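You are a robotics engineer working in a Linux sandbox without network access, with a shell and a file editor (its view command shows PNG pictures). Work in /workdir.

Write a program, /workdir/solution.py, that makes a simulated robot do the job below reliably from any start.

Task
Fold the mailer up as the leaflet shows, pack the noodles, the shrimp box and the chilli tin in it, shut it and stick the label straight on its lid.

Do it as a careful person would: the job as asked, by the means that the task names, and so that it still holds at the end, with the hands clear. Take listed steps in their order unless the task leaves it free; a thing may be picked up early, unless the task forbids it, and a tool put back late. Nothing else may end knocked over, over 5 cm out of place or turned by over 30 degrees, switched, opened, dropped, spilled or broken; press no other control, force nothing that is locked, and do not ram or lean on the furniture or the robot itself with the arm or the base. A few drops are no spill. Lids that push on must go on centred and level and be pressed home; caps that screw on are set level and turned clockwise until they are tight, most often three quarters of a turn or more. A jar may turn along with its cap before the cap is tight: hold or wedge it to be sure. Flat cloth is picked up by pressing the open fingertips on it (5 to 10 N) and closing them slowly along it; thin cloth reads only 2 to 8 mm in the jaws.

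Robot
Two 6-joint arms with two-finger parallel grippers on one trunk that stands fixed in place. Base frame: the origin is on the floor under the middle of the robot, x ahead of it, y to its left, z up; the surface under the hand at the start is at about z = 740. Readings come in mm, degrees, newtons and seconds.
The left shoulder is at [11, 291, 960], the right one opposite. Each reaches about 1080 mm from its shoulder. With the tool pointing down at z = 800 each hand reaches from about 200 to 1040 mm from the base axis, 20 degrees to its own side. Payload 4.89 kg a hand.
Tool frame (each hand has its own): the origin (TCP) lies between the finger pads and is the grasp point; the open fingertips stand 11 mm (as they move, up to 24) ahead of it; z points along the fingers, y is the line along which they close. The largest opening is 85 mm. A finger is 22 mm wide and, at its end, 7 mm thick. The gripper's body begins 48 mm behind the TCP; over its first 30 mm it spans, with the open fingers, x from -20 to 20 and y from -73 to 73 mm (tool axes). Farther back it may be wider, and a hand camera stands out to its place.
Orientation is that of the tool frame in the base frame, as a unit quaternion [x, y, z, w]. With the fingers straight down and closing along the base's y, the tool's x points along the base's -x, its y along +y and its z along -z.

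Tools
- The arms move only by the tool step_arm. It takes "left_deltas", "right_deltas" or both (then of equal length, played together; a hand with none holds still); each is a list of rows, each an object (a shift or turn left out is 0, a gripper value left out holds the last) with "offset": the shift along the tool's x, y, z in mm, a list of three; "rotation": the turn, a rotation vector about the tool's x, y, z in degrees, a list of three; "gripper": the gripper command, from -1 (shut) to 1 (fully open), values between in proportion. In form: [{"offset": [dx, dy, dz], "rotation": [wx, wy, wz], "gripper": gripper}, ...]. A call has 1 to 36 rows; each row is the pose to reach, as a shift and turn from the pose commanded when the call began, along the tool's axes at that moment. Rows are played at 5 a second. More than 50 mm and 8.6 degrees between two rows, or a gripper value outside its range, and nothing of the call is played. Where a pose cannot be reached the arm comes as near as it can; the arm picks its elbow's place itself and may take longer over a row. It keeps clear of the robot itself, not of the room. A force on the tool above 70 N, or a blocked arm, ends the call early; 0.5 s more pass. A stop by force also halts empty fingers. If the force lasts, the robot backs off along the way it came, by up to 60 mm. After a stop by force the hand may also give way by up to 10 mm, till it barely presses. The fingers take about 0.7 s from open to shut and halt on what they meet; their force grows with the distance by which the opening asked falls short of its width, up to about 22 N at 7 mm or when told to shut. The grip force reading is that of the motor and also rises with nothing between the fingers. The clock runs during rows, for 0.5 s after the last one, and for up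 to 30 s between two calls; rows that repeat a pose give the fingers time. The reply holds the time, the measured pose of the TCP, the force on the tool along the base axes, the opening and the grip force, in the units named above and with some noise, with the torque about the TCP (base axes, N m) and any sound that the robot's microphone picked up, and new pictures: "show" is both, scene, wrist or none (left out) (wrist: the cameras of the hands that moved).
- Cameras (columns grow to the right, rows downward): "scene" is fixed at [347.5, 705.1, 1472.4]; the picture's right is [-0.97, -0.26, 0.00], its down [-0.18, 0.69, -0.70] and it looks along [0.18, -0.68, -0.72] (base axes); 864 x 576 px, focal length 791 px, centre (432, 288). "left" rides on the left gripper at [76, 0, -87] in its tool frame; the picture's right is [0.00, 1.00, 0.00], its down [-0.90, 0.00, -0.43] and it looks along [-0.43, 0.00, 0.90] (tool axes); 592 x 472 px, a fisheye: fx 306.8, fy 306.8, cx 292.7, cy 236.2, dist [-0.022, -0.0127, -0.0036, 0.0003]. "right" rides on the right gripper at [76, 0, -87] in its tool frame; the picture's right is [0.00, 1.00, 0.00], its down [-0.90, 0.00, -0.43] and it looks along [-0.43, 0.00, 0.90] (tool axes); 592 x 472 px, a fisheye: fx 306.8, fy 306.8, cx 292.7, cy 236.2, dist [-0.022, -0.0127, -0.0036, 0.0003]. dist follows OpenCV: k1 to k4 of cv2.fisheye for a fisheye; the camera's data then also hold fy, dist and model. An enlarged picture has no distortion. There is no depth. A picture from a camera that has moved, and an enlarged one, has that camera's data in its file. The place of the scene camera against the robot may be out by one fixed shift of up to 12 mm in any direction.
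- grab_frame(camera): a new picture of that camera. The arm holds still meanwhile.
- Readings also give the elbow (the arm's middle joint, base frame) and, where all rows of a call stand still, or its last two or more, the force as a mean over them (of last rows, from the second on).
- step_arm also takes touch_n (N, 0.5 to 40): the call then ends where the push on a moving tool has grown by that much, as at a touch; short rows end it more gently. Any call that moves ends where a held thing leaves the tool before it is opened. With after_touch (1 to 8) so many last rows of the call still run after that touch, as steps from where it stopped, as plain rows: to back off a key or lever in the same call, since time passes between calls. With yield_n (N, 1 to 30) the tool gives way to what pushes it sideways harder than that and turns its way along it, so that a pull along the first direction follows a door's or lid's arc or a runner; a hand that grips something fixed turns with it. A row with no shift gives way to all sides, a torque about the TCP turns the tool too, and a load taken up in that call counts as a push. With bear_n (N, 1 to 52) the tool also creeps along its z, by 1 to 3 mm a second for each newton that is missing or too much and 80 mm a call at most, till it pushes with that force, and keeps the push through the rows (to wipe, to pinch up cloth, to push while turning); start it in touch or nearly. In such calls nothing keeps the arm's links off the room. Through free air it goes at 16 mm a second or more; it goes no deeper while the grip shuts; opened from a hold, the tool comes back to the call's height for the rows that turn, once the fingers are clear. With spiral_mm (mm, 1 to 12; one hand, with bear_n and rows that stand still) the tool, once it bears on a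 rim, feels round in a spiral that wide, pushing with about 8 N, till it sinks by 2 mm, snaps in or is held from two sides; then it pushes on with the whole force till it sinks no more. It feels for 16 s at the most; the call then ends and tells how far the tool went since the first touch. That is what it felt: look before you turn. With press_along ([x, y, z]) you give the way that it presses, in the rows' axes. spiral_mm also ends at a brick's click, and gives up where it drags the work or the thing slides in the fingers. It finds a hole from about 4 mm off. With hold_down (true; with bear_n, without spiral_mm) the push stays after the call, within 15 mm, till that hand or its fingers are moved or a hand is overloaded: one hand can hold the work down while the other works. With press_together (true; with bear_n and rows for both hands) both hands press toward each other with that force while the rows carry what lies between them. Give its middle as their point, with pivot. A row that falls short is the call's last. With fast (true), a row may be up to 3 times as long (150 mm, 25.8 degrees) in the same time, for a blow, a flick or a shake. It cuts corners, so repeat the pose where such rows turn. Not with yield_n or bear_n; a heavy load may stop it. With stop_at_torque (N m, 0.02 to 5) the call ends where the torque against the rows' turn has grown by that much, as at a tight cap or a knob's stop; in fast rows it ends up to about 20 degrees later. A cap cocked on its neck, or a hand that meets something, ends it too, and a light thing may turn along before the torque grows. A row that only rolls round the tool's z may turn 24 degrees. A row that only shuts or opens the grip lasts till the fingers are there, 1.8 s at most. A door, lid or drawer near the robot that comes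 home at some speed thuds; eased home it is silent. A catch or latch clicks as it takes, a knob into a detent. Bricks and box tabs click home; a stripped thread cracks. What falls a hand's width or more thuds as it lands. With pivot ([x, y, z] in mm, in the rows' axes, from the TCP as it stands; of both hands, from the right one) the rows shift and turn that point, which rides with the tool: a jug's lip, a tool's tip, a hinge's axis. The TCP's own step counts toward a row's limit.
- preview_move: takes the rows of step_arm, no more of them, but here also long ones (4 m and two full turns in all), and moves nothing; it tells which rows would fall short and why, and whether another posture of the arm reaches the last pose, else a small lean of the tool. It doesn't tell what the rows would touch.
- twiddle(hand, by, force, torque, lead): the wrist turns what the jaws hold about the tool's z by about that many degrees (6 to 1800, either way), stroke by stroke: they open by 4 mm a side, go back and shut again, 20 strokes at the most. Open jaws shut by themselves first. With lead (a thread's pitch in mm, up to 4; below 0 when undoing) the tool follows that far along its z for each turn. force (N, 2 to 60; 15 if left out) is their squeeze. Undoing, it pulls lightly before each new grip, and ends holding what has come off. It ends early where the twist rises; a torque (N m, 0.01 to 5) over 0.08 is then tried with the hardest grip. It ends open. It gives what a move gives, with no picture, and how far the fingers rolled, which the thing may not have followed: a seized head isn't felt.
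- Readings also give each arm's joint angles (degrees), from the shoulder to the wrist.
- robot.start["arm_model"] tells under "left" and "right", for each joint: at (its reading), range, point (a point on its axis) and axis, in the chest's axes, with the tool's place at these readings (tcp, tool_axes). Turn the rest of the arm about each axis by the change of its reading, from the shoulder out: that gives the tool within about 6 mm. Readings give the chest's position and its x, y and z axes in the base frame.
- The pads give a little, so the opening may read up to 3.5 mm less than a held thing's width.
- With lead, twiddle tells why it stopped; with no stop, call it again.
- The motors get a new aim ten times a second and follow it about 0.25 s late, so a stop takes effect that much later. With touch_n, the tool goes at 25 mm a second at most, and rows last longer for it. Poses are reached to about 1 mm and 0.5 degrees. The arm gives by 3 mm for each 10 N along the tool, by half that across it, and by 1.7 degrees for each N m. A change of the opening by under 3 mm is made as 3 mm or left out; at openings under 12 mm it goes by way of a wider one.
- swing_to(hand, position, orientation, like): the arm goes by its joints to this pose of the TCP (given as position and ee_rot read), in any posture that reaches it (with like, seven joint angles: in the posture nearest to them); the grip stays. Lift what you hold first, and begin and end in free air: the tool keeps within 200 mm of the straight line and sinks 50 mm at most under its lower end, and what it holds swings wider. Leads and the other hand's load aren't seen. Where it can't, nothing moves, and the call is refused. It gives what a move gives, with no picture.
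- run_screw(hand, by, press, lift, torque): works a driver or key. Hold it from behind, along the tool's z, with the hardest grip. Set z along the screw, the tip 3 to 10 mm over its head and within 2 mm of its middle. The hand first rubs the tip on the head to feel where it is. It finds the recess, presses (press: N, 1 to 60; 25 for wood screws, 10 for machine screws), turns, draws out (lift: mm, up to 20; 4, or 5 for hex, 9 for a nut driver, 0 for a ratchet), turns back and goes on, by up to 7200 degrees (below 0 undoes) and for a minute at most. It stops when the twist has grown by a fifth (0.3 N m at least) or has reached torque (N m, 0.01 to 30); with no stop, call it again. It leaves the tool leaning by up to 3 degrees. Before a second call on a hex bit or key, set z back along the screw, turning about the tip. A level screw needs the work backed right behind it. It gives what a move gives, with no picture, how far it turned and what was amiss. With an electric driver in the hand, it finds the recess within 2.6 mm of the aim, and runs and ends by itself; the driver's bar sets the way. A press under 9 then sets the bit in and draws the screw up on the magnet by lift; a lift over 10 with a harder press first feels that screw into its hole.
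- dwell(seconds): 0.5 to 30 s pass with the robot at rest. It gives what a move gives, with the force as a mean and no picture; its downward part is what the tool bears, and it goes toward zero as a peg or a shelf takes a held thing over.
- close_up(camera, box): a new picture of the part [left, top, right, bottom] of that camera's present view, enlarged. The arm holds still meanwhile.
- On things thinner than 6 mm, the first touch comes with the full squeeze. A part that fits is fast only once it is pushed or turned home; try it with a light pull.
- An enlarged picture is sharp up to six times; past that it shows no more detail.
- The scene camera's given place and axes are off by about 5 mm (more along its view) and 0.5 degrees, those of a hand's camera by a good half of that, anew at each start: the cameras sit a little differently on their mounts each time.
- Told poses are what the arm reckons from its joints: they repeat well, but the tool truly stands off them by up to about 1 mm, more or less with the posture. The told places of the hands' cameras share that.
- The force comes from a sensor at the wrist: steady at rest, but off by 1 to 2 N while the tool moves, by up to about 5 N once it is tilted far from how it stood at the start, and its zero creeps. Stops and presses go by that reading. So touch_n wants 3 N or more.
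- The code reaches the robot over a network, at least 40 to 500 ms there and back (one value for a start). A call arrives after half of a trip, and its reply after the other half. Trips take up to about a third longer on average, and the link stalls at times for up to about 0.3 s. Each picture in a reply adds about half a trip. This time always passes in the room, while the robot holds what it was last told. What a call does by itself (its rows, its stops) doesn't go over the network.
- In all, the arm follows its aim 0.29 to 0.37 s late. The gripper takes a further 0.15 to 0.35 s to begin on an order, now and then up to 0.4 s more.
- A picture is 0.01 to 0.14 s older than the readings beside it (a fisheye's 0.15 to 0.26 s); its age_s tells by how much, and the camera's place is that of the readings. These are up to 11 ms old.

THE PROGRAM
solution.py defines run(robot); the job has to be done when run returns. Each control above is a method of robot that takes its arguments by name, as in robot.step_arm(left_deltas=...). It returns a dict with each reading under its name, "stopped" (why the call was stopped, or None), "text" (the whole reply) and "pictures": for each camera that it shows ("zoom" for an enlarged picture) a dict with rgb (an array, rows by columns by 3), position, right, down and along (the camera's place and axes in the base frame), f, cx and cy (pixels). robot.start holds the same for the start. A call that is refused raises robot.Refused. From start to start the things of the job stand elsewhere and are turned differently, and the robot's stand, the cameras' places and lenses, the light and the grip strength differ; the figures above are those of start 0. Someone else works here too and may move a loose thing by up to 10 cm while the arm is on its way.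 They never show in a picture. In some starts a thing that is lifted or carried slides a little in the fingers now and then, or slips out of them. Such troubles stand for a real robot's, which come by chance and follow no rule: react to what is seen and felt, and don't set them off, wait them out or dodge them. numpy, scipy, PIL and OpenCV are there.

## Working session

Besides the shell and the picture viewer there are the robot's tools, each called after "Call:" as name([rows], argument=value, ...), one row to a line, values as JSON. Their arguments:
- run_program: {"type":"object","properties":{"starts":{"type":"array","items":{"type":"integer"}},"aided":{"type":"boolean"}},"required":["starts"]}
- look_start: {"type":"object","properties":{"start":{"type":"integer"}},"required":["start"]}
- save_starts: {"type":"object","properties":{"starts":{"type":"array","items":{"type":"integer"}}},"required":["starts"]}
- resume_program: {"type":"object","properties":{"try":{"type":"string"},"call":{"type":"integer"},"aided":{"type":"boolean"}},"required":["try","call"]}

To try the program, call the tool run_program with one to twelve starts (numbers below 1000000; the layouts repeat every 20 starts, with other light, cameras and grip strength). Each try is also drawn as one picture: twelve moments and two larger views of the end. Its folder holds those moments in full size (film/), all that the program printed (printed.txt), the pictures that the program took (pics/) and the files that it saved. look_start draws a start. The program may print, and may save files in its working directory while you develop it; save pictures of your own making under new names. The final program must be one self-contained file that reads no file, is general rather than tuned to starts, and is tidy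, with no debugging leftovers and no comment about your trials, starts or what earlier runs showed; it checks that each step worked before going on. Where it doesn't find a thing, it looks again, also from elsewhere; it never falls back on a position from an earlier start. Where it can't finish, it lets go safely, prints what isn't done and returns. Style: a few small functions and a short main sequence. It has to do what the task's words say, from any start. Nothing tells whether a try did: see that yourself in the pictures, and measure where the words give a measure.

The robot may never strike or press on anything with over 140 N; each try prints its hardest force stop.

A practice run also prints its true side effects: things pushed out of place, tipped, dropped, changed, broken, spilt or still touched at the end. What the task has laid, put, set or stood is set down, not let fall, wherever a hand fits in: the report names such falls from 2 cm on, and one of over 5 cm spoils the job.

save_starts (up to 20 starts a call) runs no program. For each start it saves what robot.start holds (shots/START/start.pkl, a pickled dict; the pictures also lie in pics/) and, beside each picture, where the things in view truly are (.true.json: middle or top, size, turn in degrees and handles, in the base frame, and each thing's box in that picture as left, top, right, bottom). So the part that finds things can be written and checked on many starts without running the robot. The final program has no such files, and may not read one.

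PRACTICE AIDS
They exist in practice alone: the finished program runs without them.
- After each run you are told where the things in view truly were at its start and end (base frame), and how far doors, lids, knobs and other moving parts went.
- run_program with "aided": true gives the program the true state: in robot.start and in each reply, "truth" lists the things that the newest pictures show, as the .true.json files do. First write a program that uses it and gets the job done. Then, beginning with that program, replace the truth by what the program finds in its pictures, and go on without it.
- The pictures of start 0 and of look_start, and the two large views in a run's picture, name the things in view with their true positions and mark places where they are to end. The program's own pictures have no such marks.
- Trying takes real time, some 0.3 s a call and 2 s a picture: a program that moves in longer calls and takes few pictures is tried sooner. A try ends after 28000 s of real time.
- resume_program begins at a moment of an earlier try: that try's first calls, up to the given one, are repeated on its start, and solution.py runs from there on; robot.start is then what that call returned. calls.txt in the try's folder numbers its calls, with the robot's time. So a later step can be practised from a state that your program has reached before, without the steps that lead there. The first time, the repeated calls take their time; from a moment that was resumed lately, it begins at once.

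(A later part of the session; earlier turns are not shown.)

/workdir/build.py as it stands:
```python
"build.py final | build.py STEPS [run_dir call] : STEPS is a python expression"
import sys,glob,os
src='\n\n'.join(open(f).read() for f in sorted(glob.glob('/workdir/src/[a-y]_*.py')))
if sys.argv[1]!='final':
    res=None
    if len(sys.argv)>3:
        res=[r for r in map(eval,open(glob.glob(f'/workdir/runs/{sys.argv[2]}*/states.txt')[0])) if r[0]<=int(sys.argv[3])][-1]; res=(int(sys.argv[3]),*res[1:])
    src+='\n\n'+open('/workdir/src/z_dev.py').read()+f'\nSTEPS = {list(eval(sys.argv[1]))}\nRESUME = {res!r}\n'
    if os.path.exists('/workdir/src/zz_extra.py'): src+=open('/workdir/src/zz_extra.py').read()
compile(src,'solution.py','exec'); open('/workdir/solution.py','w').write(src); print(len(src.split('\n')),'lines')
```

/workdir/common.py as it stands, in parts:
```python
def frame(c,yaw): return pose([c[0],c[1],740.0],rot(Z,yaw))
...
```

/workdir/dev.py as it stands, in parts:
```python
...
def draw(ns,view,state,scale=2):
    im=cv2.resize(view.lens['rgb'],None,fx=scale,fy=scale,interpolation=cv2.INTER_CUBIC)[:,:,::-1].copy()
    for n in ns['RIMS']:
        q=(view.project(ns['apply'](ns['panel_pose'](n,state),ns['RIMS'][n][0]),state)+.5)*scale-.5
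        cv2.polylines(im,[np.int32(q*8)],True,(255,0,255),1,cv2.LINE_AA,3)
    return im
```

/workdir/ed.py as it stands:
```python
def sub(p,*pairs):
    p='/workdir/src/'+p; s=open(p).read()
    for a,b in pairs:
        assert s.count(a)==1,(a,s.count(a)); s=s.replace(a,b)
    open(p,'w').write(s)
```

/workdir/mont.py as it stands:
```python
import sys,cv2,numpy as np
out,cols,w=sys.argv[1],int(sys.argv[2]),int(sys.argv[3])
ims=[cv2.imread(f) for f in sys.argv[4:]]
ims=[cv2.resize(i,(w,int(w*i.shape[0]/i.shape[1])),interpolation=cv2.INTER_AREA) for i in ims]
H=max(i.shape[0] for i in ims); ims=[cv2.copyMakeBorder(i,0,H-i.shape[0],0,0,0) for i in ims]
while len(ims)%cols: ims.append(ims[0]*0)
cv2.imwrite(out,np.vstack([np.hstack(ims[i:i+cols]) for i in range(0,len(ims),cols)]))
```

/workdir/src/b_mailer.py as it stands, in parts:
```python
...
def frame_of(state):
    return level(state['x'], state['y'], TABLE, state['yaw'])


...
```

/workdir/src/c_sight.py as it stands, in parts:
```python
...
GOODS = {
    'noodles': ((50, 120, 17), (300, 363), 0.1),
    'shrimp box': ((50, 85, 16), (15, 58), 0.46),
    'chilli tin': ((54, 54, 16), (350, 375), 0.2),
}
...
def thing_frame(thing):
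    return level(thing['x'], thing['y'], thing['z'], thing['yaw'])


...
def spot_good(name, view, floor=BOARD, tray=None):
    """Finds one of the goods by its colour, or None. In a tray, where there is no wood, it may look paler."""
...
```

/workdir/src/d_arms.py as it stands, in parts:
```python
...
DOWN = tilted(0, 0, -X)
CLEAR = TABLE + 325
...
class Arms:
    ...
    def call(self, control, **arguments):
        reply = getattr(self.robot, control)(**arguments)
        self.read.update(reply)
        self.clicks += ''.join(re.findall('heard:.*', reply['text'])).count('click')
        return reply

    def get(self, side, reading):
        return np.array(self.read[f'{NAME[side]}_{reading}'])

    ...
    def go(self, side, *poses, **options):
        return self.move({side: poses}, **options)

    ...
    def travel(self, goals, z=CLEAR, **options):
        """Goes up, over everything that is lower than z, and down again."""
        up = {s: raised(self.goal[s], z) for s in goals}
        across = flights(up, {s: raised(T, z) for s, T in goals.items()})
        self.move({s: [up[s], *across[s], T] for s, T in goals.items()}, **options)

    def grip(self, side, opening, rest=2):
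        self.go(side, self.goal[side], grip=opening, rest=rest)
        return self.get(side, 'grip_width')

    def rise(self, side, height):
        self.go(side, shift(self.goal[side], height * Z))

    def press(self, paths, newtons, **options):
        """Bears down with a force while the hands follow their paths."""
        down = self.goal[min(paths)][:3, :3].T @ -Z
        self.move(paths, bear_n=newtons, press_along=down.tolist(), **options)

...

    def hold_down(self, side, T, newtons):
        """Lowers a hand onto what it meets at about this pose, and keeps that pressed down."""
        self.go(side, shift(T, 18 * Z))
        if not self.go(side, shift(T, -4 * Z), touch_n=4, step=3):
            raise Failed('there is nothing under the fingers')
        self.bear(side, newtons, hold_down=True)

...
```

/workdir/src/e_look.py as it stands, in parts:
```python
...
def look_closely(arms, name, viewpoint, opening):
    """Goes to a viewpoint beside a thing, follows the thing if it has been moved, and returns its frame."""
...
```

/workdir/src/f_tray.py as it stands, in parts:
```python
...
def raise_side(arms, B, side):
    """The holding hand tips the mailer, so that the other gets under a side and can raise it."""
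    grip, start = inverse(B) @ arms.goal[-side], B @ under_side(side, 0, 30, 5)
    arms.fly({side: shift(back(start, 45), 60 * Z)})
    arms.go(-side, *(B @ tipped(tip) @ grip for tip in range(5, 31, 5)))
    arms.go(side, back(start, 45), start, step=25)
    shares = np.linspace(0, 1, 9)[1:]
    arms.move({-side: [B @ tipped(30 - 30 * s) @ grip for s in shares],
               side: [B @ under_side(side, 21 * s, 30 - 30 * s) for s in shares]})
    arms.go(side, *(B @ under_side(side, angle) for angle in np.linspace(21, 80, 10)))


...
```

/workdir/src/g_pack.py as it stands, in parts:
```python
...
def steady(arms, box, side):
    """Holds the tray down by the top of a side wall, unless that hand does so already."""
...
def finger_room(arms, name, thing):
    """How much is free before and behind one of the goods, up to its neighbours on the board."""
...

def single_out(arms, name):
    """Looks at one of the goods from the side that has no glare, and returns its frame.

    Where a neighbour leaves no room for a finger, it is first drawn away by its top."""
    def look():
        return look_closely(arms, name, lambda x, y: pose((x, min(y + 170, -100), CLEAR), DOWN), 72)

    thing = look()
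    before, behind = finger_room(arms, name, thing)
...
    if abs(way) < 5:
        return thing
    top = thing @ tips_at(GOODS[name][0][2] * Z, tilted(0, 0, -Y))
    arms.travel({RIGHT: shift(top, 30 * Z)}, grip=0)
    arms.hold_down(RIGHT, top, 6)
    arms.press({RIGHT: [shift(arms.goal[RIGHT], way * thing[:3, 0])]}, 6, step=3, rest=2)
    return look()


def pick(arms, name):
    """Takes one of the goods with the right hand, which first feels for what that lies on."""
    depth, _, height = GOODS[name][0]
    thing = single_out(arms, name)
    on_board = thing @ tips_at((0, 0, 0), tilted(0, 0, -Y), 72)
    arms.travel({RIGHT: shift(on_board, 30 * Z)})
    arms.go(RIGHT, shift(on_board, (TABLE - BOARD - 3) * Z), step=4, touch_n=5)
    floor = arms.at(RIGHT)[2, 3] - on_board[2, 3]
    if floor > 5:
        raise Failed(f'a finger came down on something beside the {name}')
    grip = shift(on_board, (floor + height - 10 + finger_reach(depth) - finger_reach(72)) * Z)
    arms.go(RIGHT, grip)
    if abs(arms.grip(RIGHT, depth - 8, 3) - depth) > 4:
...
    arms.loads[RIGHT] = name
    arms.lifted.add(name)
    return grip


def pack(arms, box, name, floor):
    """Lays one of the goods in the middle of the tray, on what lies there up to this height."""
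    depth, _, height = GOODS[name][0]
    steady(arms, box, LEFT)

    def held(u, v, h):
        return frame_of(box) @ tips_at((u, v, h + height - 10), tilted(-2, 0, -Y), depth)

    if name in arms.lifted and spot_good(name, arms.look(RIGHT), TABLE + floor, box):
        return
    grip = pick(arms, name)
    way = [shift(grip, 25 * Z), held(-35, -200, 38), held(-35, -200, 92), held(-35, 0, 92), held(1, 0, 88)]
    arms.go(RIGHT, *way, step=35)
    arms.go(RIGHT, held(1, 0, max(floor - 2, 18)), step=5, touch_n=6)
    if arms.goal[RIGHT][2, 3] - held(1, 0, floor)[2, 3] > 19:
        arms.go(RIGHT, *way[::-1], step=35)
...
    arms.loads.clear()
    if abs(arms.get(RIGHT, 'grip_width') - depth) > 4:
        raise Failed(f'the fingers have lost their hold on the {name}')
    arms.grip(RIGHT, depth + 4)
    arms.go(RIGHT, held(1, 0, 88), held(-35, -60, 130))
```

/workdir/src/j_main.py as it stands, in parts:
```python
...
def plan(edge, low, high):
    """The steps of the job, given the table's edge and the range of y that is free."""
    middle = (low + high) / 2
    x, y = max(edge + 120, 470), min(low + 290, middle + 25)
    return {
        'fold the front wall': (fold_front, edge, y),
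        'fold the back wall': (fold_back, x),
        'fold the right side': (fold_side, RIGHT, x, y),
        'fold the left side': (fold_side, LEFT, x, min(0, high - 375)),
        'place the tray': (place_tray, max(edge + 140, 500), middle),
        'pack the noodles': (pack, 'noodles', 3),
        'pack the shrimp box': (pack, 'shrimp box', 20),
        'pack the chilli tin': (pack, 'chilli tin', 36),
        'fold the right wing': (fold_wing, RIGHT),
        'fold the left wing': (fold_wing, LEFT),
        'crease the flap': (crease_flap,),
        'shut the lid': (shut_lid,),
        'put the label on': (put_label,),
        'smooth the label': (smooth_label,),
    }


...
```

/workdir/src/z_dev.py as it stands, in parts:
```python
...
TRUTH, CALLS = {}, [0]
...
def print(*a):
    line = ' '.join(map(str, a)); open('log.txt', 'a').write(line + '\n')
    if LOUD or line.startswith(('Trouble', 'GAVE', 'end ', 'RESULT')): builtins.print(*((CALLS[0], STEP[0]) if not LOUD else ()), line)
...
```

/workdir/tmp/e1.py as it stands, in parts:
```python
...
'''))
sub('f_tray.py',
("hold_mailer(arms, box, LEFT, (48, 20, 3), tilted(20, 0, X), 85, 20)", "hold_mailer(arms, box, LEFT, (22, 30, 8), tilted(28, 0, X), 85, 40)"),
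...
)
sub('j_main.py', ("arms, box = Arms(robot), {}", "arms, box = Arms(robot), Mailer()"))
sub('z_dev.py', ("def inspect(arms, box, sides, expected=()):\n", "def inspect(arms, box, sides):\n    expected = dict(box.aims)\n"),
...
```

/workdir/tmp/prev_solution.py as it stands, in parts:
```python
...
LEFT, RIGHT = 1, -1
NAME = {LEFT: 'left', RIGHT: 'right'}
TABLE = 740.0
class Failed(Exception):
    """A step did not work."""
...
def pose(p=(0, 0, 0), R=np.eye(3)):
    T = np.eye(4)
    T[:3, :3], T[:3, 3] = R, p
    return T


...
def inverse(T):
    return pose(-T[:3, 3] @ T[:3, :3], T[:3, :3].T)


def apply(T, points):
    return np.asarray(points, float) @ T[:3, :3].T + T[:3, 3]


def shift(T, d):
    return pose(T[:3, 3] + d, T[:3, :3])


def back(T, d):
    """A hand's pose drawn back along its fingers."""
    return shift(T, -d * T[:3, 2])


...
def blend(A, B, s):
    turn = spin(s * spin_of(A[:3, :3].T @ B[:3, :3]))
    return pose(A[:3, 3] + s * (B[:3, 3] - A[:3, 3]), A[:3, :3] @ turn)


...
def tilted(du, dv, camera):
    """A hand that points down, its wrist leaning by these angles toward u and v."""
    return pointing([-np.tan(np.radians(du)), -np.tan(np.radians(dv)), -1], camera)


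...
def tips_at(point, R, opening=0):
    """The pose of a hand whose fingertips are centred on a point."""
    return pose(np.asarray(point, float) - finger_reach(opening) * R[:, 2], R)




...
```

```bash
cd /workdir && cp -r src tmp/src_094 && python - <<'EOF'
from ed import sub
sub('f_tray.py',("""    arms.go(side, back(start, 45), start, step=25)
""","""    if arms.go(side, back(start, 45), start, step=5, touch_n=15):
        raise Failed(f'something is in the way beside the {NAME[side]} wall')
"""))
sub('j_main.py',("min(0, high - 375)","min(0, high - 395)"))
sub('d_arms.py',('''    def hold_down(self, side, T, newtons):
        """Lowers a hand onto what it meets at about this pose, and keeps that pressed down."""
        self.go(side, shift(T, 18 * Z))
''','''    def hold_down(self, side, T, newtons, above=18):
        """Lowers a hand onto what it meets at about this pose, and keeps that pressed down."""
        self.go(side, shift(T, above * Z))
'''))
s=open('src/g_pack.py').read()
s=s[:s.index('def single_out')]+'''def draw(arms, name, thing, goal):
    """Presses lightly on top of one of the goods with the shut right hand, and slides it from its frame to another."""
    arms.hold_down(RIGHT, thing @ tips_at(GOODS[name][0][2] * Z, tilted(-2, 0, -Y)), 6, above=45)
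    arms.press({RIGHT: [goal @ inverse(thing) @ arms.goal[RIGHT]]}, 6, step=3, rest=2)
    arms.rise(RIGHT, 20)


def single_out(arms, name):
    """Looks at one of the goods from the side that has no glare, and returns its frame.

    Where a neighbour leaves no room for a finger, it is first drawn away from that."""
    def look():
        return look_closely(arms, name, lambda x, y: pose((x, min(y + 170, -100), CLEAR), DOWN), 72)

    thing = look()
    before, behind = finger_room(arms, name, thing)
    way = np.clip((behind - before) / 2, min(0, behind - 37), max(0, 37 - before))
    if abs(way) < 5:
        return thing
    arms.travel({RIGHT: thing @ tips_at(70 * Z, tilted(0, 0, -Y))}, grip=0)
    draw(arms, name, thing, thing @ pose(way * X))
    return look()


'''+s[s.index('def pick('):s.index('def pack(')]+'''def carried(box, name, u, v, h):
    """The right hand when it holds one of the goods at this place of the mailer's frame."""
    depth, _, height = GOODS[name][0]
    return frame_of(box) @ tips_at((u, v, h + height - 10), tilted(-2, 0, -Y), depth)


def retake(arms, box, name, thing):
    """Draws one of the goods that has fallen into the tray to its middle. Returns whether the hand can grip it there."""
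    depth, floor = GOODS[name][0][0], thing['z'] - TABLE
    if name == 'chilli tin' or abs(thing['yaw'] - box['yaw']) > 45:
        thing['yaw'] = box['yaw']
    arms.travel({RIGHT: carried(box, name, -35, -60, 130)}, grip=0)
    arms.go(RIGHT, carried(box, name, -15, 0, 100))
    draw(arms, name, thing_frame(thing), frame_of(box) @ pose((1, 0, floor)))
    arms.go(RIGHT, carried(box, name, 1, 0, floor + 25), grip=depth + 7, rest=2)
    arms.go(RIGHT, carried(box, name, 1, 0, floor), step=3, touch_n=12)
    return abs(arms.grip(RIGHT, depth - 8, 3) - depth) < 4


def set_down(arms, box, name, floor, way):
    """Carries one of the goods along a way into the tray, and lowers it as far as the hand fits in."""
    depth = GOODS[name][0][0]
    arms.loads[RIGHT] = name
    arms.go(RIGHT, *way, step=35)
    arms.go(RIGHT, carried(box, name, 1, 0, max(floor - 2, 18)), step=5, touch_n=6)
    if arms.goal[RIGHT][2, 3] - carried(box, name, 1, 0, floor)[2, 3] > 19:
        arms.go(RIGHT, *way[::-1], step=35)
        raise Failed(f'something keeps the {name} out of the tray')
    arms.loads.clear()
    if abs(arms.get(RIGHT, 'grip_width') - depth) > 4:
        raise Failed(f'the fingers have lost their hold on the {name}')
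    arms.grip(RIGHT, depth + 4)


def pack(arms, box, name, floor):
    """Lays one of the goods in the middle of the tray, on what lies there up to this height."""
    steady(arms, box, LEFT)
    at = partial(carried, box, name)
    fallen = name in arms.lifted and spot_good(name, arms.look(RIGHT), TABLE + floor, box)
    if not fallen:
        lifted = shift(pick(arms, name), 25 * Z)
        set_down(arms, box, name, floor, [lifted, at(-12, -200, 38), at(-12, -200, 88), at(-12, -60, 88), at(1, 0, 86)])
    elif retake(arms, box, name, fallen):
        set_down(arms, box, name, floor, [at(1, 0, floor + 20)])
    else:
        print(f'The {name} fell into the tray and cannot be taken up again.')
    arms.go(RIGHT, at(1, 0, 88), at(-35, -60, 130))
'''
s=s.replace("    arms.loads[RIGHT] = name\n    arms.lifted.add(name)","    arms.lifted.add(name)")
open('src/g_pack.py','w').write(s)
EOF
cat > src/zz_extra.py <<'EOF'
DROP = {'noodles': -15, 'shrimp box': -30, 'chilli tin': -25}
_set_down, _retake, _draw = set_down, retake, draw
def tell(arms, box, tag, name):
    TRUTH.clear(); arms.call('grab_frame', camera='right'); M = inverse(frame_of(box))
    t = TRUTH.get(name)
    print('RESULT', tag, t and (apply(M, t['centre']), t['yaw'], t.get('tilt')), 'tips', apply(M @ arms.at(RIGHT), [0, 0, 20.5]), arms.get(RIGHT, 'contact_force'), 'g', arms.get(RIGHT, 'grip_width'))
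def set_down(arms, box, name, floor, way):
    if name in DROP:
        v = DROP.pop(name)
        arms.go(RIGHT, *way[:-1], blend(way[-2], way[-1], 1 + v / 60), step=35); tell(arms, box, 'over', name)
        arms.grip(RIGHT, GOODS[name][0][0] + 4); raise Failed('test drop')
    _set_down(arms, box, name, floor, way); tell(arms, box, 'set', name)
def retake(arms, box, name, thing):
    print('RESULT seen', apply(inverse(frame_of(box)), [thing['x'], thing['y'], thing['z']]), thing['yaw'], round(thing['merit'], 2)); tell(arms, box, 'fell', name)
    r = _retake(arms, box, name, thing); tell(arms, box, f'retake {r}', name)
    return r
EOF
cut -c1-40 runs/094_start78/states.txt | head -8
```

```text
(7, 'survey', {'plan': [282.0, -186.0, 4
(40, 'fold_front', {'plan': [282.0, -186
(74, 'fold_back', {'plan': [282.0, -186.
(119, 'fold_side', {'plan': [282.0, -186
(161, 'fold_side', {'plan': [282.0, -186
(171, 'place_tray', {'plan': [282.0, -18
(189, 'pack', {'plan': [282.0, -186.0, 4
(207, 'pack', {'plan': [282.0, -186.0, 4
```

```bash
cd /workdir && grep -c "def retake" src/g_pack.py && grep -n "high - 39" src/j_main.py && ls src && awk 'length>120{print FILENAME": "FNR": "length}' src/[a-y]_*.py; python build.py '[5,6,7]' 094_start78 171
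```

```text
1
40:        'fold the left side': (fold_side, LEFT, x, min(0, high - 395)),
a_geometry.py
b_mailer.py
c_sight.py
d_arms.py
e_look.py
f_tray.py
g_pack.py
h_lid.py
i_label.py
j_main.py
z_dev.py
zz_extra.py
src/g_pack.py: 80: 121
1430 lines
```

Call:
resume_program(try="094_start78", call=171, aided=true)

```text
start 78: the program ran to its end; ended at 477 s after 56 calls; force stops 0; side effects: kit box front is still touched; kit box lid is still touched; kit noodles was dropped, not set down; noodles was let fall 8 cm into its place; picture: runs/095_start78/film.png
truly, at the start (base frame, mm): mailer middle [462.0, 116.0, 741.0], turned -114.0 degrees; noodles middle [560.0, -267.0, 758.0], turned -64.0 degrees; mailer inside top [466.0, 114.0, 743.0], turned -114.0 degrees; shrimp box middle [477.0, -298.0, 758.0], turned -69.0 degrees; chilli tin middle [399.0, -338.0, 758.0], turned -66.0 degrees; label middle [481.0, 462.0, 815.0], turned -68.0 degrees; mailer left outer wall middle [516.0, 240.0, 741.0], turned to 0.0 degrees (shut 90.0, open 0.0); mailer left back ear middle [600.0, 189.0, 741.0], turned to 0.0 degrees (shut 90.0, open 0.0); mailer left wall top middle [532.0, 276.0, 741.0], turned to 0.0 degrees (shut 90.0, open 0.0); mailer back wall middle [552.0, 77.0, 741.0], turned to -0.0 degrees (shut 90.0, open 0.0); goods board middle [479.0, -302.0, 745.0], turned -66.0 degrees; mailer left inner wall middle [548.0, 312.0, 741.0], turned to 0.0 degrees (shut 90.0, open 0.0); mailer left front ear middle [423.0, 267.0, 741.0], turned to -0.0 degrees (shut 90.0, open 0.0); mailer left lid wing middle [686.0, 143.0, 741.0], turned to 0.0 degrees (shut 90.0, open 0.0); mailer front wall middle [373.0, 155.0, 741.0], turned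 to 0.0 degrees (shut 90.0, open 0.0); mailer lid middle [641.0, 38.0, 741.0], turned to -0.0 degrees (shut 90.0, open 0.0)
truly, at the end (base frame, mm): mailer middle [507.0, -38.0, 1068.0], turned -91.0 degrees; noodles middle [506.0, -54.0, 1076.0], turned -90.0 degrees; mailer inside top [511.0, -39.0, 1070.0], turned -91.0 degrees; shrimp box middle [477.0, -298.0, 758.0], turned -69.0 degrees; chilli tin middle [399.0, -338.0, 758.0], turned -66.0 degrees; label middle [481.0, 462.0, 815.0], turned -68.0 degrees; mailer front wall middle [444.0, -44.0, 1104.0], turned to 87.2 degrees (shut 90.0, open 0.0); mailer back wall middle [572.0, -45.0, 1104.0], turned to 85.8 degrees (shut 90.0, open 0.0); mailer right inner wall middle [506.0, -135.0, 1089.0], turned to 86.2 degrees (shut 90.0, open 0.0); mailer right outer wall middle [506.0, -142.0, 1088.0], turned to 89.6 degrees (shut 90.0, open 0.0); mailer right wall top middle [506.0, -144.0, 1124.0], turned to 93.2 degrees (shut 90.0, open 0.0); mailer right front ear middle [471.0, -138.0, 1089.0], turned to 89.5 degrees (shut 90.0, open 0.0); mailer right back ear middle [543.0, -139.0, 1089.0], turned to 89.5 degrees (shut 90.0, open 0.0); mailer left inner wall middle [509.0, 46.0, 1120.0], turned to 86.2 degrees (shut 90.0, open 0.0); mailer left wall top middle [509.0, 43.0, 1156.0], turned to 93.2 degrees (shut 90.0, open 0.0); mailer left outer wall middle [509.0, 53.0, 1121.0], turned to 89.6 degrees (shut 90.0, open 0.0)
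truly, parts that move: mailer left outer wall turns from 90 (shut) to 0 (open) degrees: 0 at the start, 0 to 90.3 on the way, 89.6 at the end; mailer left back ear turns from 90 (shut) to 0 (open) degrees: 0 at the start, -53.3 to 172 on the way, 89.5 at the end; mailer left wall top turns from 90 (shut) to 0 (open) degrees: 0 at the start, 0 to 98.4 on the way, 93.2 at the end; mailer back wall turns from 90 (shut) to 0 (open) degrees: -0 at the start, -0 to 155.2 on the way, 85.8 at the end; mailer left inner wall turns from 90 (shut) to 0 (open) degrees: 0 at the start, -0.1 to 105.8 on the way, 86.2 at the end; mailer left front ear turns from 90 (shut) to 0 (open) degrees: -0 at the start, -69.3 to 167.4 on the way, 89.5 at the end; mailer left lid wing turns from 90 (shut) to 0 (open) degrees: 0 at the start, 0 to 0.1 on the way, 0.1 at the end; mailer front wall turns from 90 (shut) to 0 (open) degrees: 0 at the start, 0 to 158.6 on the way, 87.2 at the end
188 pack('noodles',) RESULT over (array([ -2.2, -13.4,  93. ]), -91.0, 2) tips [ -2.  -14.6  92.5] [ 0.  -0.3  0.1] g 49.9
189 pack('noodles',) Trouble: test drop.
214 pack('noodles',) Trouble: a finger came down on something beside the noodles.
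224 pack('noodles',) Trouble: the mailer is not seen in the shape that it should have.
227 pack('noodles',) Trouble: the mailer is not seen in the shape that it should have.
227 pack('noodles',) GAVE UP the mailer is not seen in the shape that it should have ['inspect:1351', 'inspect:632', 'fit_mailer:1368', 'fit_mailer:351']
227 pack('noodles',) end call 227 t 476.8
```

```bash
cd /workdir && cat runs/095_start78/log.txt | cut -c1-200; ls runs/095_start78/pics | grep png | tr '\n' ' '; python mont.py tmp/o.png 3 500 $(ls runs/095_start78/pics/*_right.png | tail -9)
```

```text
== pack ['noodles' '3'] call 172 t 381.1
  see 175 [499.1 110.2  -0.7] err [ 2.1 -0.8 -0.7] mf 0.000/1 0.2s
  see 179 [499.2 110.4  -0.3] err [ 2.2  0.4 -0.3] mf 0.001/1 0.2s
  spot 181 noodles [ 560. -268.  750.   26.    1.] [ 0. -1.  0.]
RESULT over (array([ -2.2, -13.4,  93. ]), -91.0, 2) tips [ -2.  -14.6  92.5] [ 0.  -0.3  0.1] g 49.9
Trouble: test drop.
    stop 191 stopped in row 2 (left hand): the held thing left the tool; the commanded pose is now the measured o
  see 199 [498.4 109.9   0.1] err [-0.6 -0.1  0.1] mf 0.001/1 0.6s
  see 202 [499.5 110.4  -0.1] err [ 0.5  0.4 -0.1] mf 0.000/1 0.3s
  see 206 [500.5 110.2  -0.1] err [ 1.5  0.2 -0.1] mf 0.000/1 0.2s
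  spot 209 noodles [497.   95.  750.    2.    0.6] [-1. -2.  1.]
  spot 211 noodles [497.   95.  750.    2.    0.6] [-1. -2.  1.]
Trouble: a finger came down on something beside the noodles.
    stop 216 stopped in row 2 (left hand): the held thing left the tool; the commanded pose is now the measured o
    misfit 224 [7.146999835968018, 5.729000091552734, 3.936000108718872, 4.370999813079834, 3.9570000171661377] {'x': 788, 'y': -42, 'yaw': 2, 'FW': 95, 'LFE': 88, 'RFE': 88, 'tip': 0, 'BW': 78, 'LBE'
Trouble: the mailer is not seen in the shape that it should have.
    misfit 227 [7.138999938964844, 3.3489999771118164, 4.267000198364258, 4.013999938964844, 3.243000030517578] {'x': 745, 'y': -42, 'yaw': 1, 'FW': 94, 'LFE': 88, 'RFE': 88, 'tip': 0, 'BW': 75, 'LBE'
Trouble: the mailer is not seen in the shape that it should have.
GAVE UP the mailer is not seen in the shape that it should have ['inspect:1351', 'inspect:632', 'fit_mailer:1368', 'fit_mailer:351']
end call 227 t 476.8
208_right.png 212_right.png 217_right.png 219_right.png 220_right.png 227_right.png 237_left.png 238_right.png 241_right.png 246_right.png 247_right.png 249_right.png 251_right.png 252_right.png 264_left.png 265_right.png 267_left.png 268_right.png 
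```

View /workdir/tmp/o.png

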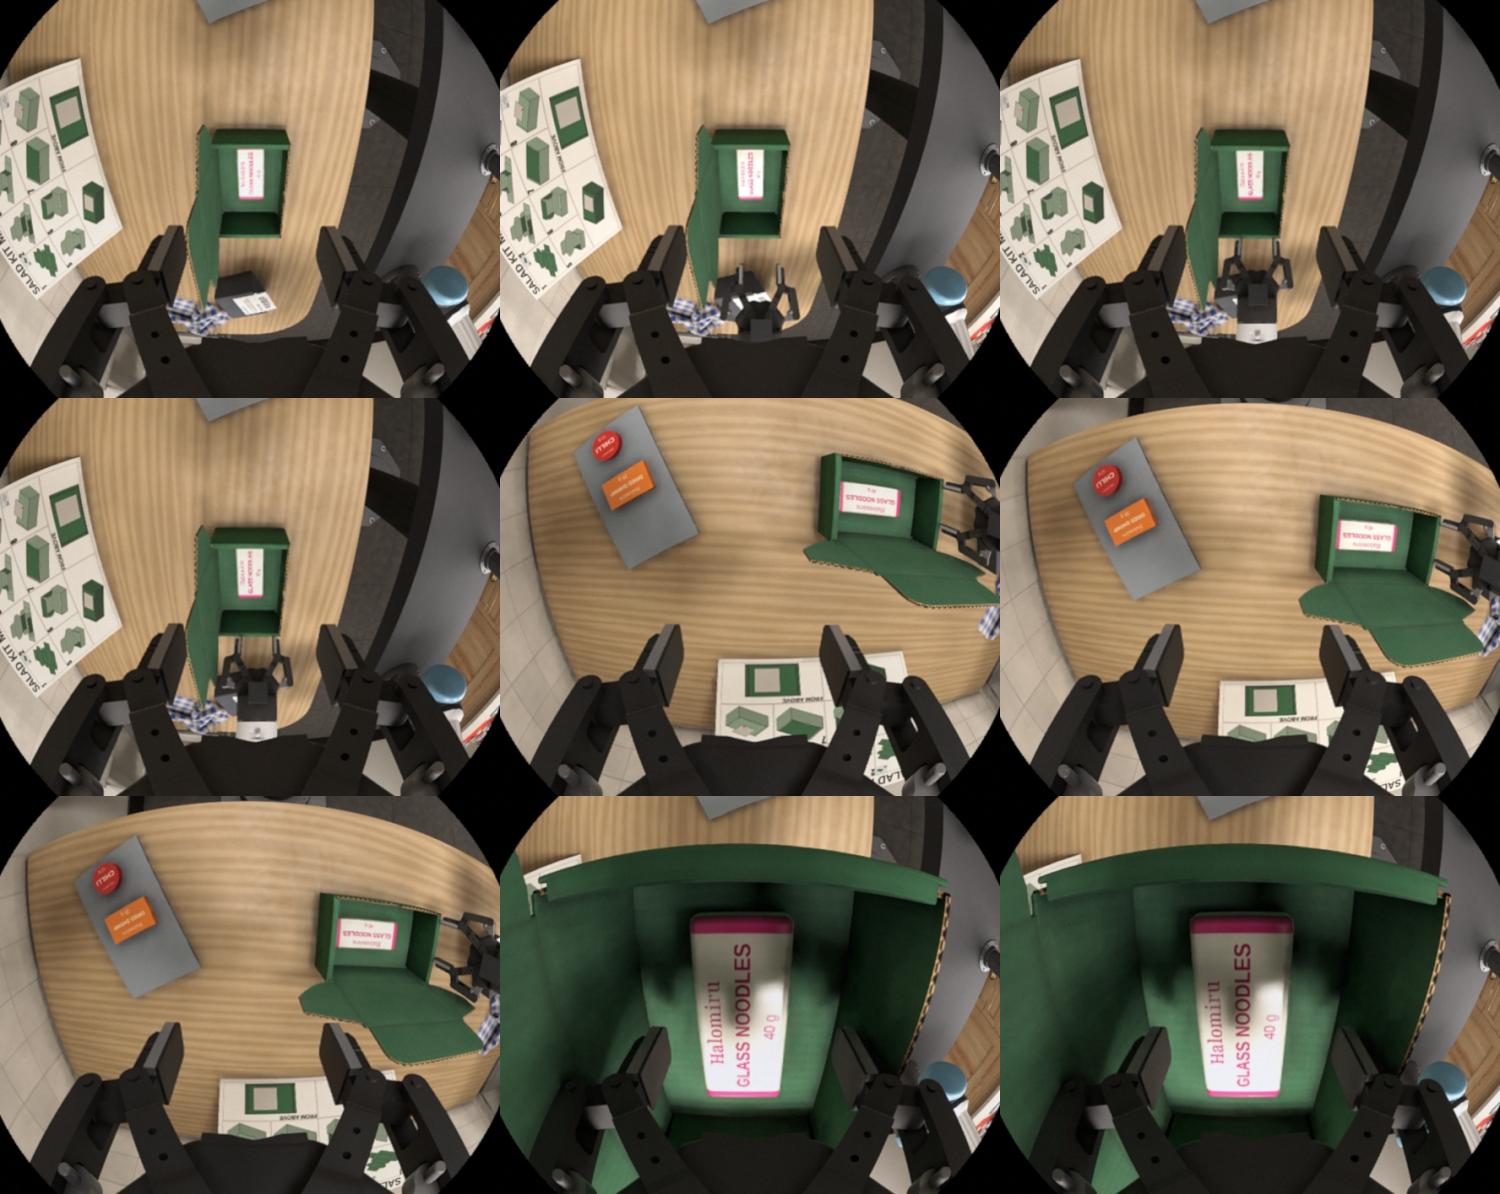

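```bash
cd /workdir && cat src/g_pack.py && cat src/j_main.py && cat src/zz_extra.py
```

```text
# ---------------------------------------------------------------- packing

def place_tray(arms, box, x, y):
    lead_mailer(arms, box, RIGHT, x, y)
    arms.let_go(RIGHT)
    stand_by(arms, box, LEFT, RIGHT)
    inspect(arms, box, NAME)


def steady(arms, box, side):
    """Holds the tray down by the top of a side wall, unless that hand does so already."""
    R = tilted(0, side * 25, side * Y)
    if gap(arms.at(side), frame_of(box) @ tips_at((-18, side * 103, 72), R, 60))[0] > 12:
        stand_by(arms, box, -side)
        hold_mailer(arms, box, side, (-18, side * 103, 72), R, 60, 35)
        inspect(arms, box, [-side])


def finger_room(arms, name, thing):
    """How much is free before and behind one of the goods, up to its neighbours on the board."""
    view, near = arms.look(RIGHT), [-99, 99]
    for other in GOODS.keys() - arms.lifted - {name}:
        depth, width, _ = GOODS[other][0]
        arms.seen[other] = spot_good(other, view) or arms.seen[other]
        rim, _ = rim_of(mirrored([(-depth / 2, width / 2), (depth / 2, width / 2)]))
        near += [u for u, v, _ in apply(inverse(thing) @ thing_frame(arms.seen[other]), rim) if abs(v) < 15]
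    near = np.array(near)
    return np.array([-near[near < 0].max(), near[near >= 0].min()]) - GOODS[name][0][0] / 2


def draw(arms, name, thing, goal):
    """Presses lightly on top of one of the goods with the shut right hand, and slides it from its frame to another."""
    arms.hold_down(RIGHT, thing @ tips_at(GOODS[name][0][2] * Z, tilted(-2, 0, -Y)), 6, above=45)
    arms.press({RIGHT: [goal @ inverse(thing) @ arms.goal[RIGHT]]}, 6, step=3, rest=2)
    arms.rise(RIGHT, 20)


def single_out(arms, name):
    """Looks at one of the goods from the side that has no glare, and returns its frame.

    Where a neighbour leaves no room for a finger, it is first drawn away from that."""
    def look():
        return look_closely(arms, name, lambda x, y: pose((x, min(y + 170, -100), CLEAR), DOWN), 72)

    thing = look()
    before, behind = finger_room(arms, name, thing)
    way = np.clip((behind - before) / 2, min(0, behind - 37), max(0, 37 - before))
    if abs(way) < 5:
        return thing
    arms.travel({RIGHT: thing @ tips_at(70 * Z, tilted(0, 0, -Y))}, grip=0)
    draw(arms, name, thing, thing @ pose(way * X))
    return look()


def pick(arms, name):
    """Takes one of the goods with the right hand, which first feels for what that lies on."""
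    depth, _, height = GOODS[name][0]
    thing = single_out(arms, name)
    on_board = thing @ tips_at((0, 0, 0), tilted(0, 0, -Y), 72)
    arms.travel({RIGHT: shift(on_board, 30 * Z)})
    arms.go(RIGHT, shift(on_board, (TABLE - BOARD - 3) * Z), step=4, touch_n=5)
    floor = arms.at(RIGHT)[2, 3] - on_board[2, 3]
    if floor > 5:
        raise Failed(f'a finger came down on something beside the {name}')
    grip = shift(on_board, (floor + height - 10 + finger_reach(depth) - finger_reach(72)) * Z)
    arms.go(RIGHT, grip)
    if abs(arms.grip(RIGHT, depth - 8, 3) - depth) > 4:
        raise Failed(f'the fingers have missed the {name}')
    arms.lifted.add(name)
    return grip


def carried(box, name, u, v, h):
    """The right hand when it holds one of the goods at this place of the mailer's frame."""
    depth, _, height = GOODS[name][0]
    return frame_of(box) @ tips_at((u, v, h + height - 10), tilted(-2, 0, -Y), depth)


def retake(arms, box, name, thing):
    """Draws one of the goods that has fallen into the tray to its middle. Returns whether the hand can grip it there."""
    depth, floor = GOODS[name][0][0], thing['z'] - TABLE
    if name == 'chilli tin' or abs(thing['yaw'] - box['yaw']) > 45:
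        thing['yaw'] = box['yaw']
    arms.travel({RIGHT: carried(box, name, -35, -60, 130)}, grip=0)
    arms.go(RIGHT, carried(box, name, -15, 0, 100))
    draw(arms, name, thing_frame(thing), frame_of(box) @ pose((1, 0, floor)))
    arms.go(RIGHT, carried(box, name, 1, 0, floor + 25), grip=depth + 7, rest=2)
    arms.go(RIGHT, carried(box, name, 1, 0, floor), step=3, touch_n=12)
    return abs(arms.grip(RIGHT, depth - 8, 3) - depth) < 4


def set_down(arms, box, name, floor, way):
    """Carries one of the goods along a way into the tray, and lowers it as far as the hand fits in."""
    depth = GOODS[name][0][0]
    arms.loads[RIGHT] = name
    arms.go(RIGHT, *way, step=35)
    arms.go(RIGHT, carried(box, name, 1, 0, max(floor - 2, 18)), step=5, touch_n=6)
    if arms.goal[RIGHT][2, 3] - carried(box, name, 1, 0, floor)[2, 3] > 19:
        arms.go(RIGHT, *way[::-1], step=35)
        raise Failed(f'something keeps the {name} out of the tray')
    arms.loads.clear()
    if abs(arms.get(RIGHT, 'grip_width') - depth) > 4:
        raise Failed(f'the fingers have lost their hold on the {name}')
    arms.grip(RIGHT, depth + 4)


def pack(arms, box, name, floor):
    """Lays one of the goods in the middle of the tray, on what lies there up to this height."""
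    steady(arms, box, LEFT)
    at = partial(carried, box, name)
    fallen = name in arms.lifted and spot_good(name, arms.look(RIGHT), TABLE + floor, box)
    if not fallen:
        lifted = shift(pick(arms, name), 25 * Z)
        set_down(arms, box, name, floor, [lifted, at(-12, -200, 38), at(-12, -200, 88), at(-12, -60, 88), at(1, 0, 86)])
    elif retake(arms, box, name, fallen):
        set_down(arms, box, name, floor, [at(1, 0, floor + 20)])
    else:
        print(f'The {name} fell into the tray and cannot be taken up again.')
    arms.go(RIGHT, at(1, 0, 88), at(-35, -60, 130))
# ---------------------------------------------------------------- the job

TRIES = 4


def retreat(arms):
    """Sets down what a hand carries, lets go and draws both hands clear."""
    for side in NAME:
        with suppress(Failed):
            if arms.loads.pop(side, None) in GOODS:
                arms.go(side, shift(arms.goal[side], -150 * Z), step=5, touch_n=5)
            if arms.goal[side][2, 3] < CLEAR:
                arms.let_go(side, min(arms.get(side, 'grip_width') + 15, 85))
                arms.go(side, raised(arms.goal[side], CLEAR))


def attempt(arms, box, step, *arguments):
    """Does a step; if it fails, lets go, sees how the mailer stands now and tries again."""
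    for tries in range(1, TRIES + 1):
        try:
            if tries > 1 and box:
                stand_by(arms, box, LEFT, RIGHT)
                inspect(arms, box, NAME)
            return step(arms, box, *arguments)
        except Failed as trouble:
            print(f'Trouble: {trouble}.')
            retreat(arms)
            if tries == TRIES:
                raise


def plan(edge, low, high):
    """The steps of the job, given the table's edge and the range of y that is free."""
    middle = (low + high) / 2
    x, y = max(edge + 120, 470), min(low + 290, middle + 25)
    return {
        'fold the front wall': (fold_front, edge, y),
        'fold the back wall': (fold_back, x),
        'fold the right side': (fold_side, RIGHT, x, y),
        'fold the left side': (fold_side, LEFT, x, min(0, high - 395)),
        'place the tray': (place_tray, max(edge + 140, 500), middle),
        'pack the noodles': (pack, 'noodles', 3),
        'pack the shrimp box': (pack, 'shrimp box', 20),
        'pack the chilli tin': (pack, 'chilli tin', 36),
        'fold the right wing': (fold_wing, RIGHT),
        'fold the left wing': (fold_wing, LEFT),
        'crease the flap': (crease_flap,),
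        'shut the lid': (shut_lid,),
        'put the label on': (put_label,),
        'smooth the label': (smooth_label,),
    }


def run(robot):
    arms, box = Arms(robot), Mailer()
    steps = plan(0, 0, 0)
    try:
        steps = plan(*attempt(arms, box, survey))
        for name in list(steps):
            attempt(arms, box, *steps[name])
            del steps[name]
    except (Failed, robot.Refused) as trouble:
        retreat(arms)
        print(f"Stopped, as {trouble}. Not done: {', '.join(steps)}.")
DROP = {'noodles': -15, 'shrimp box': -30, 'chilli tin': -25}
_set_down, _retake, _draw = set_down, retake, draw
def tell(arms, box, tag, name):
    TRUTH.clear(); arms.call('grab_frame', camera='right'); M = inverse(frame_of(box))
    t = TRUTH.get(name)
    print('RESULT', tag, t and (apply(M, t['centre']), t['yaw'], t.get('tilt')), 'tips', apply(M @ arms.at(RIGHT), [0, 0, 20.5]), arms.get(RIGHT, 'contact_force'), 'g', arms.get(RIGHT, 'grip_width'))
def set_down(arms, box, name, floor, way):
    if name in DROP:
        v = DROP.pop(name)
        arms.go(RIGHT, *way[:-1], blend(way[-2], way[-1], 1 + v / 60), step=35); tell(arms, box, 'over', name)
        arms.grip(RIGHT, GOODS[name][0][0] + 4); raise Failed('test drop')
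    _set_down(arms, box, name, floor, way); tell(arms, box, 'set', name)
def retake(arms, box, name, thing):
    print('RESULT seen', apply(inverse(frame_of(box)), [thing['x'], thing['y'], thing['z']]), thing['yaw'], round(thing['merit'], 2)); tell(arms, box, 'fell', name)
    r = _retake(arms, box, name, thing); tell(arms, box, f'retake {r}', name)
    return r
```

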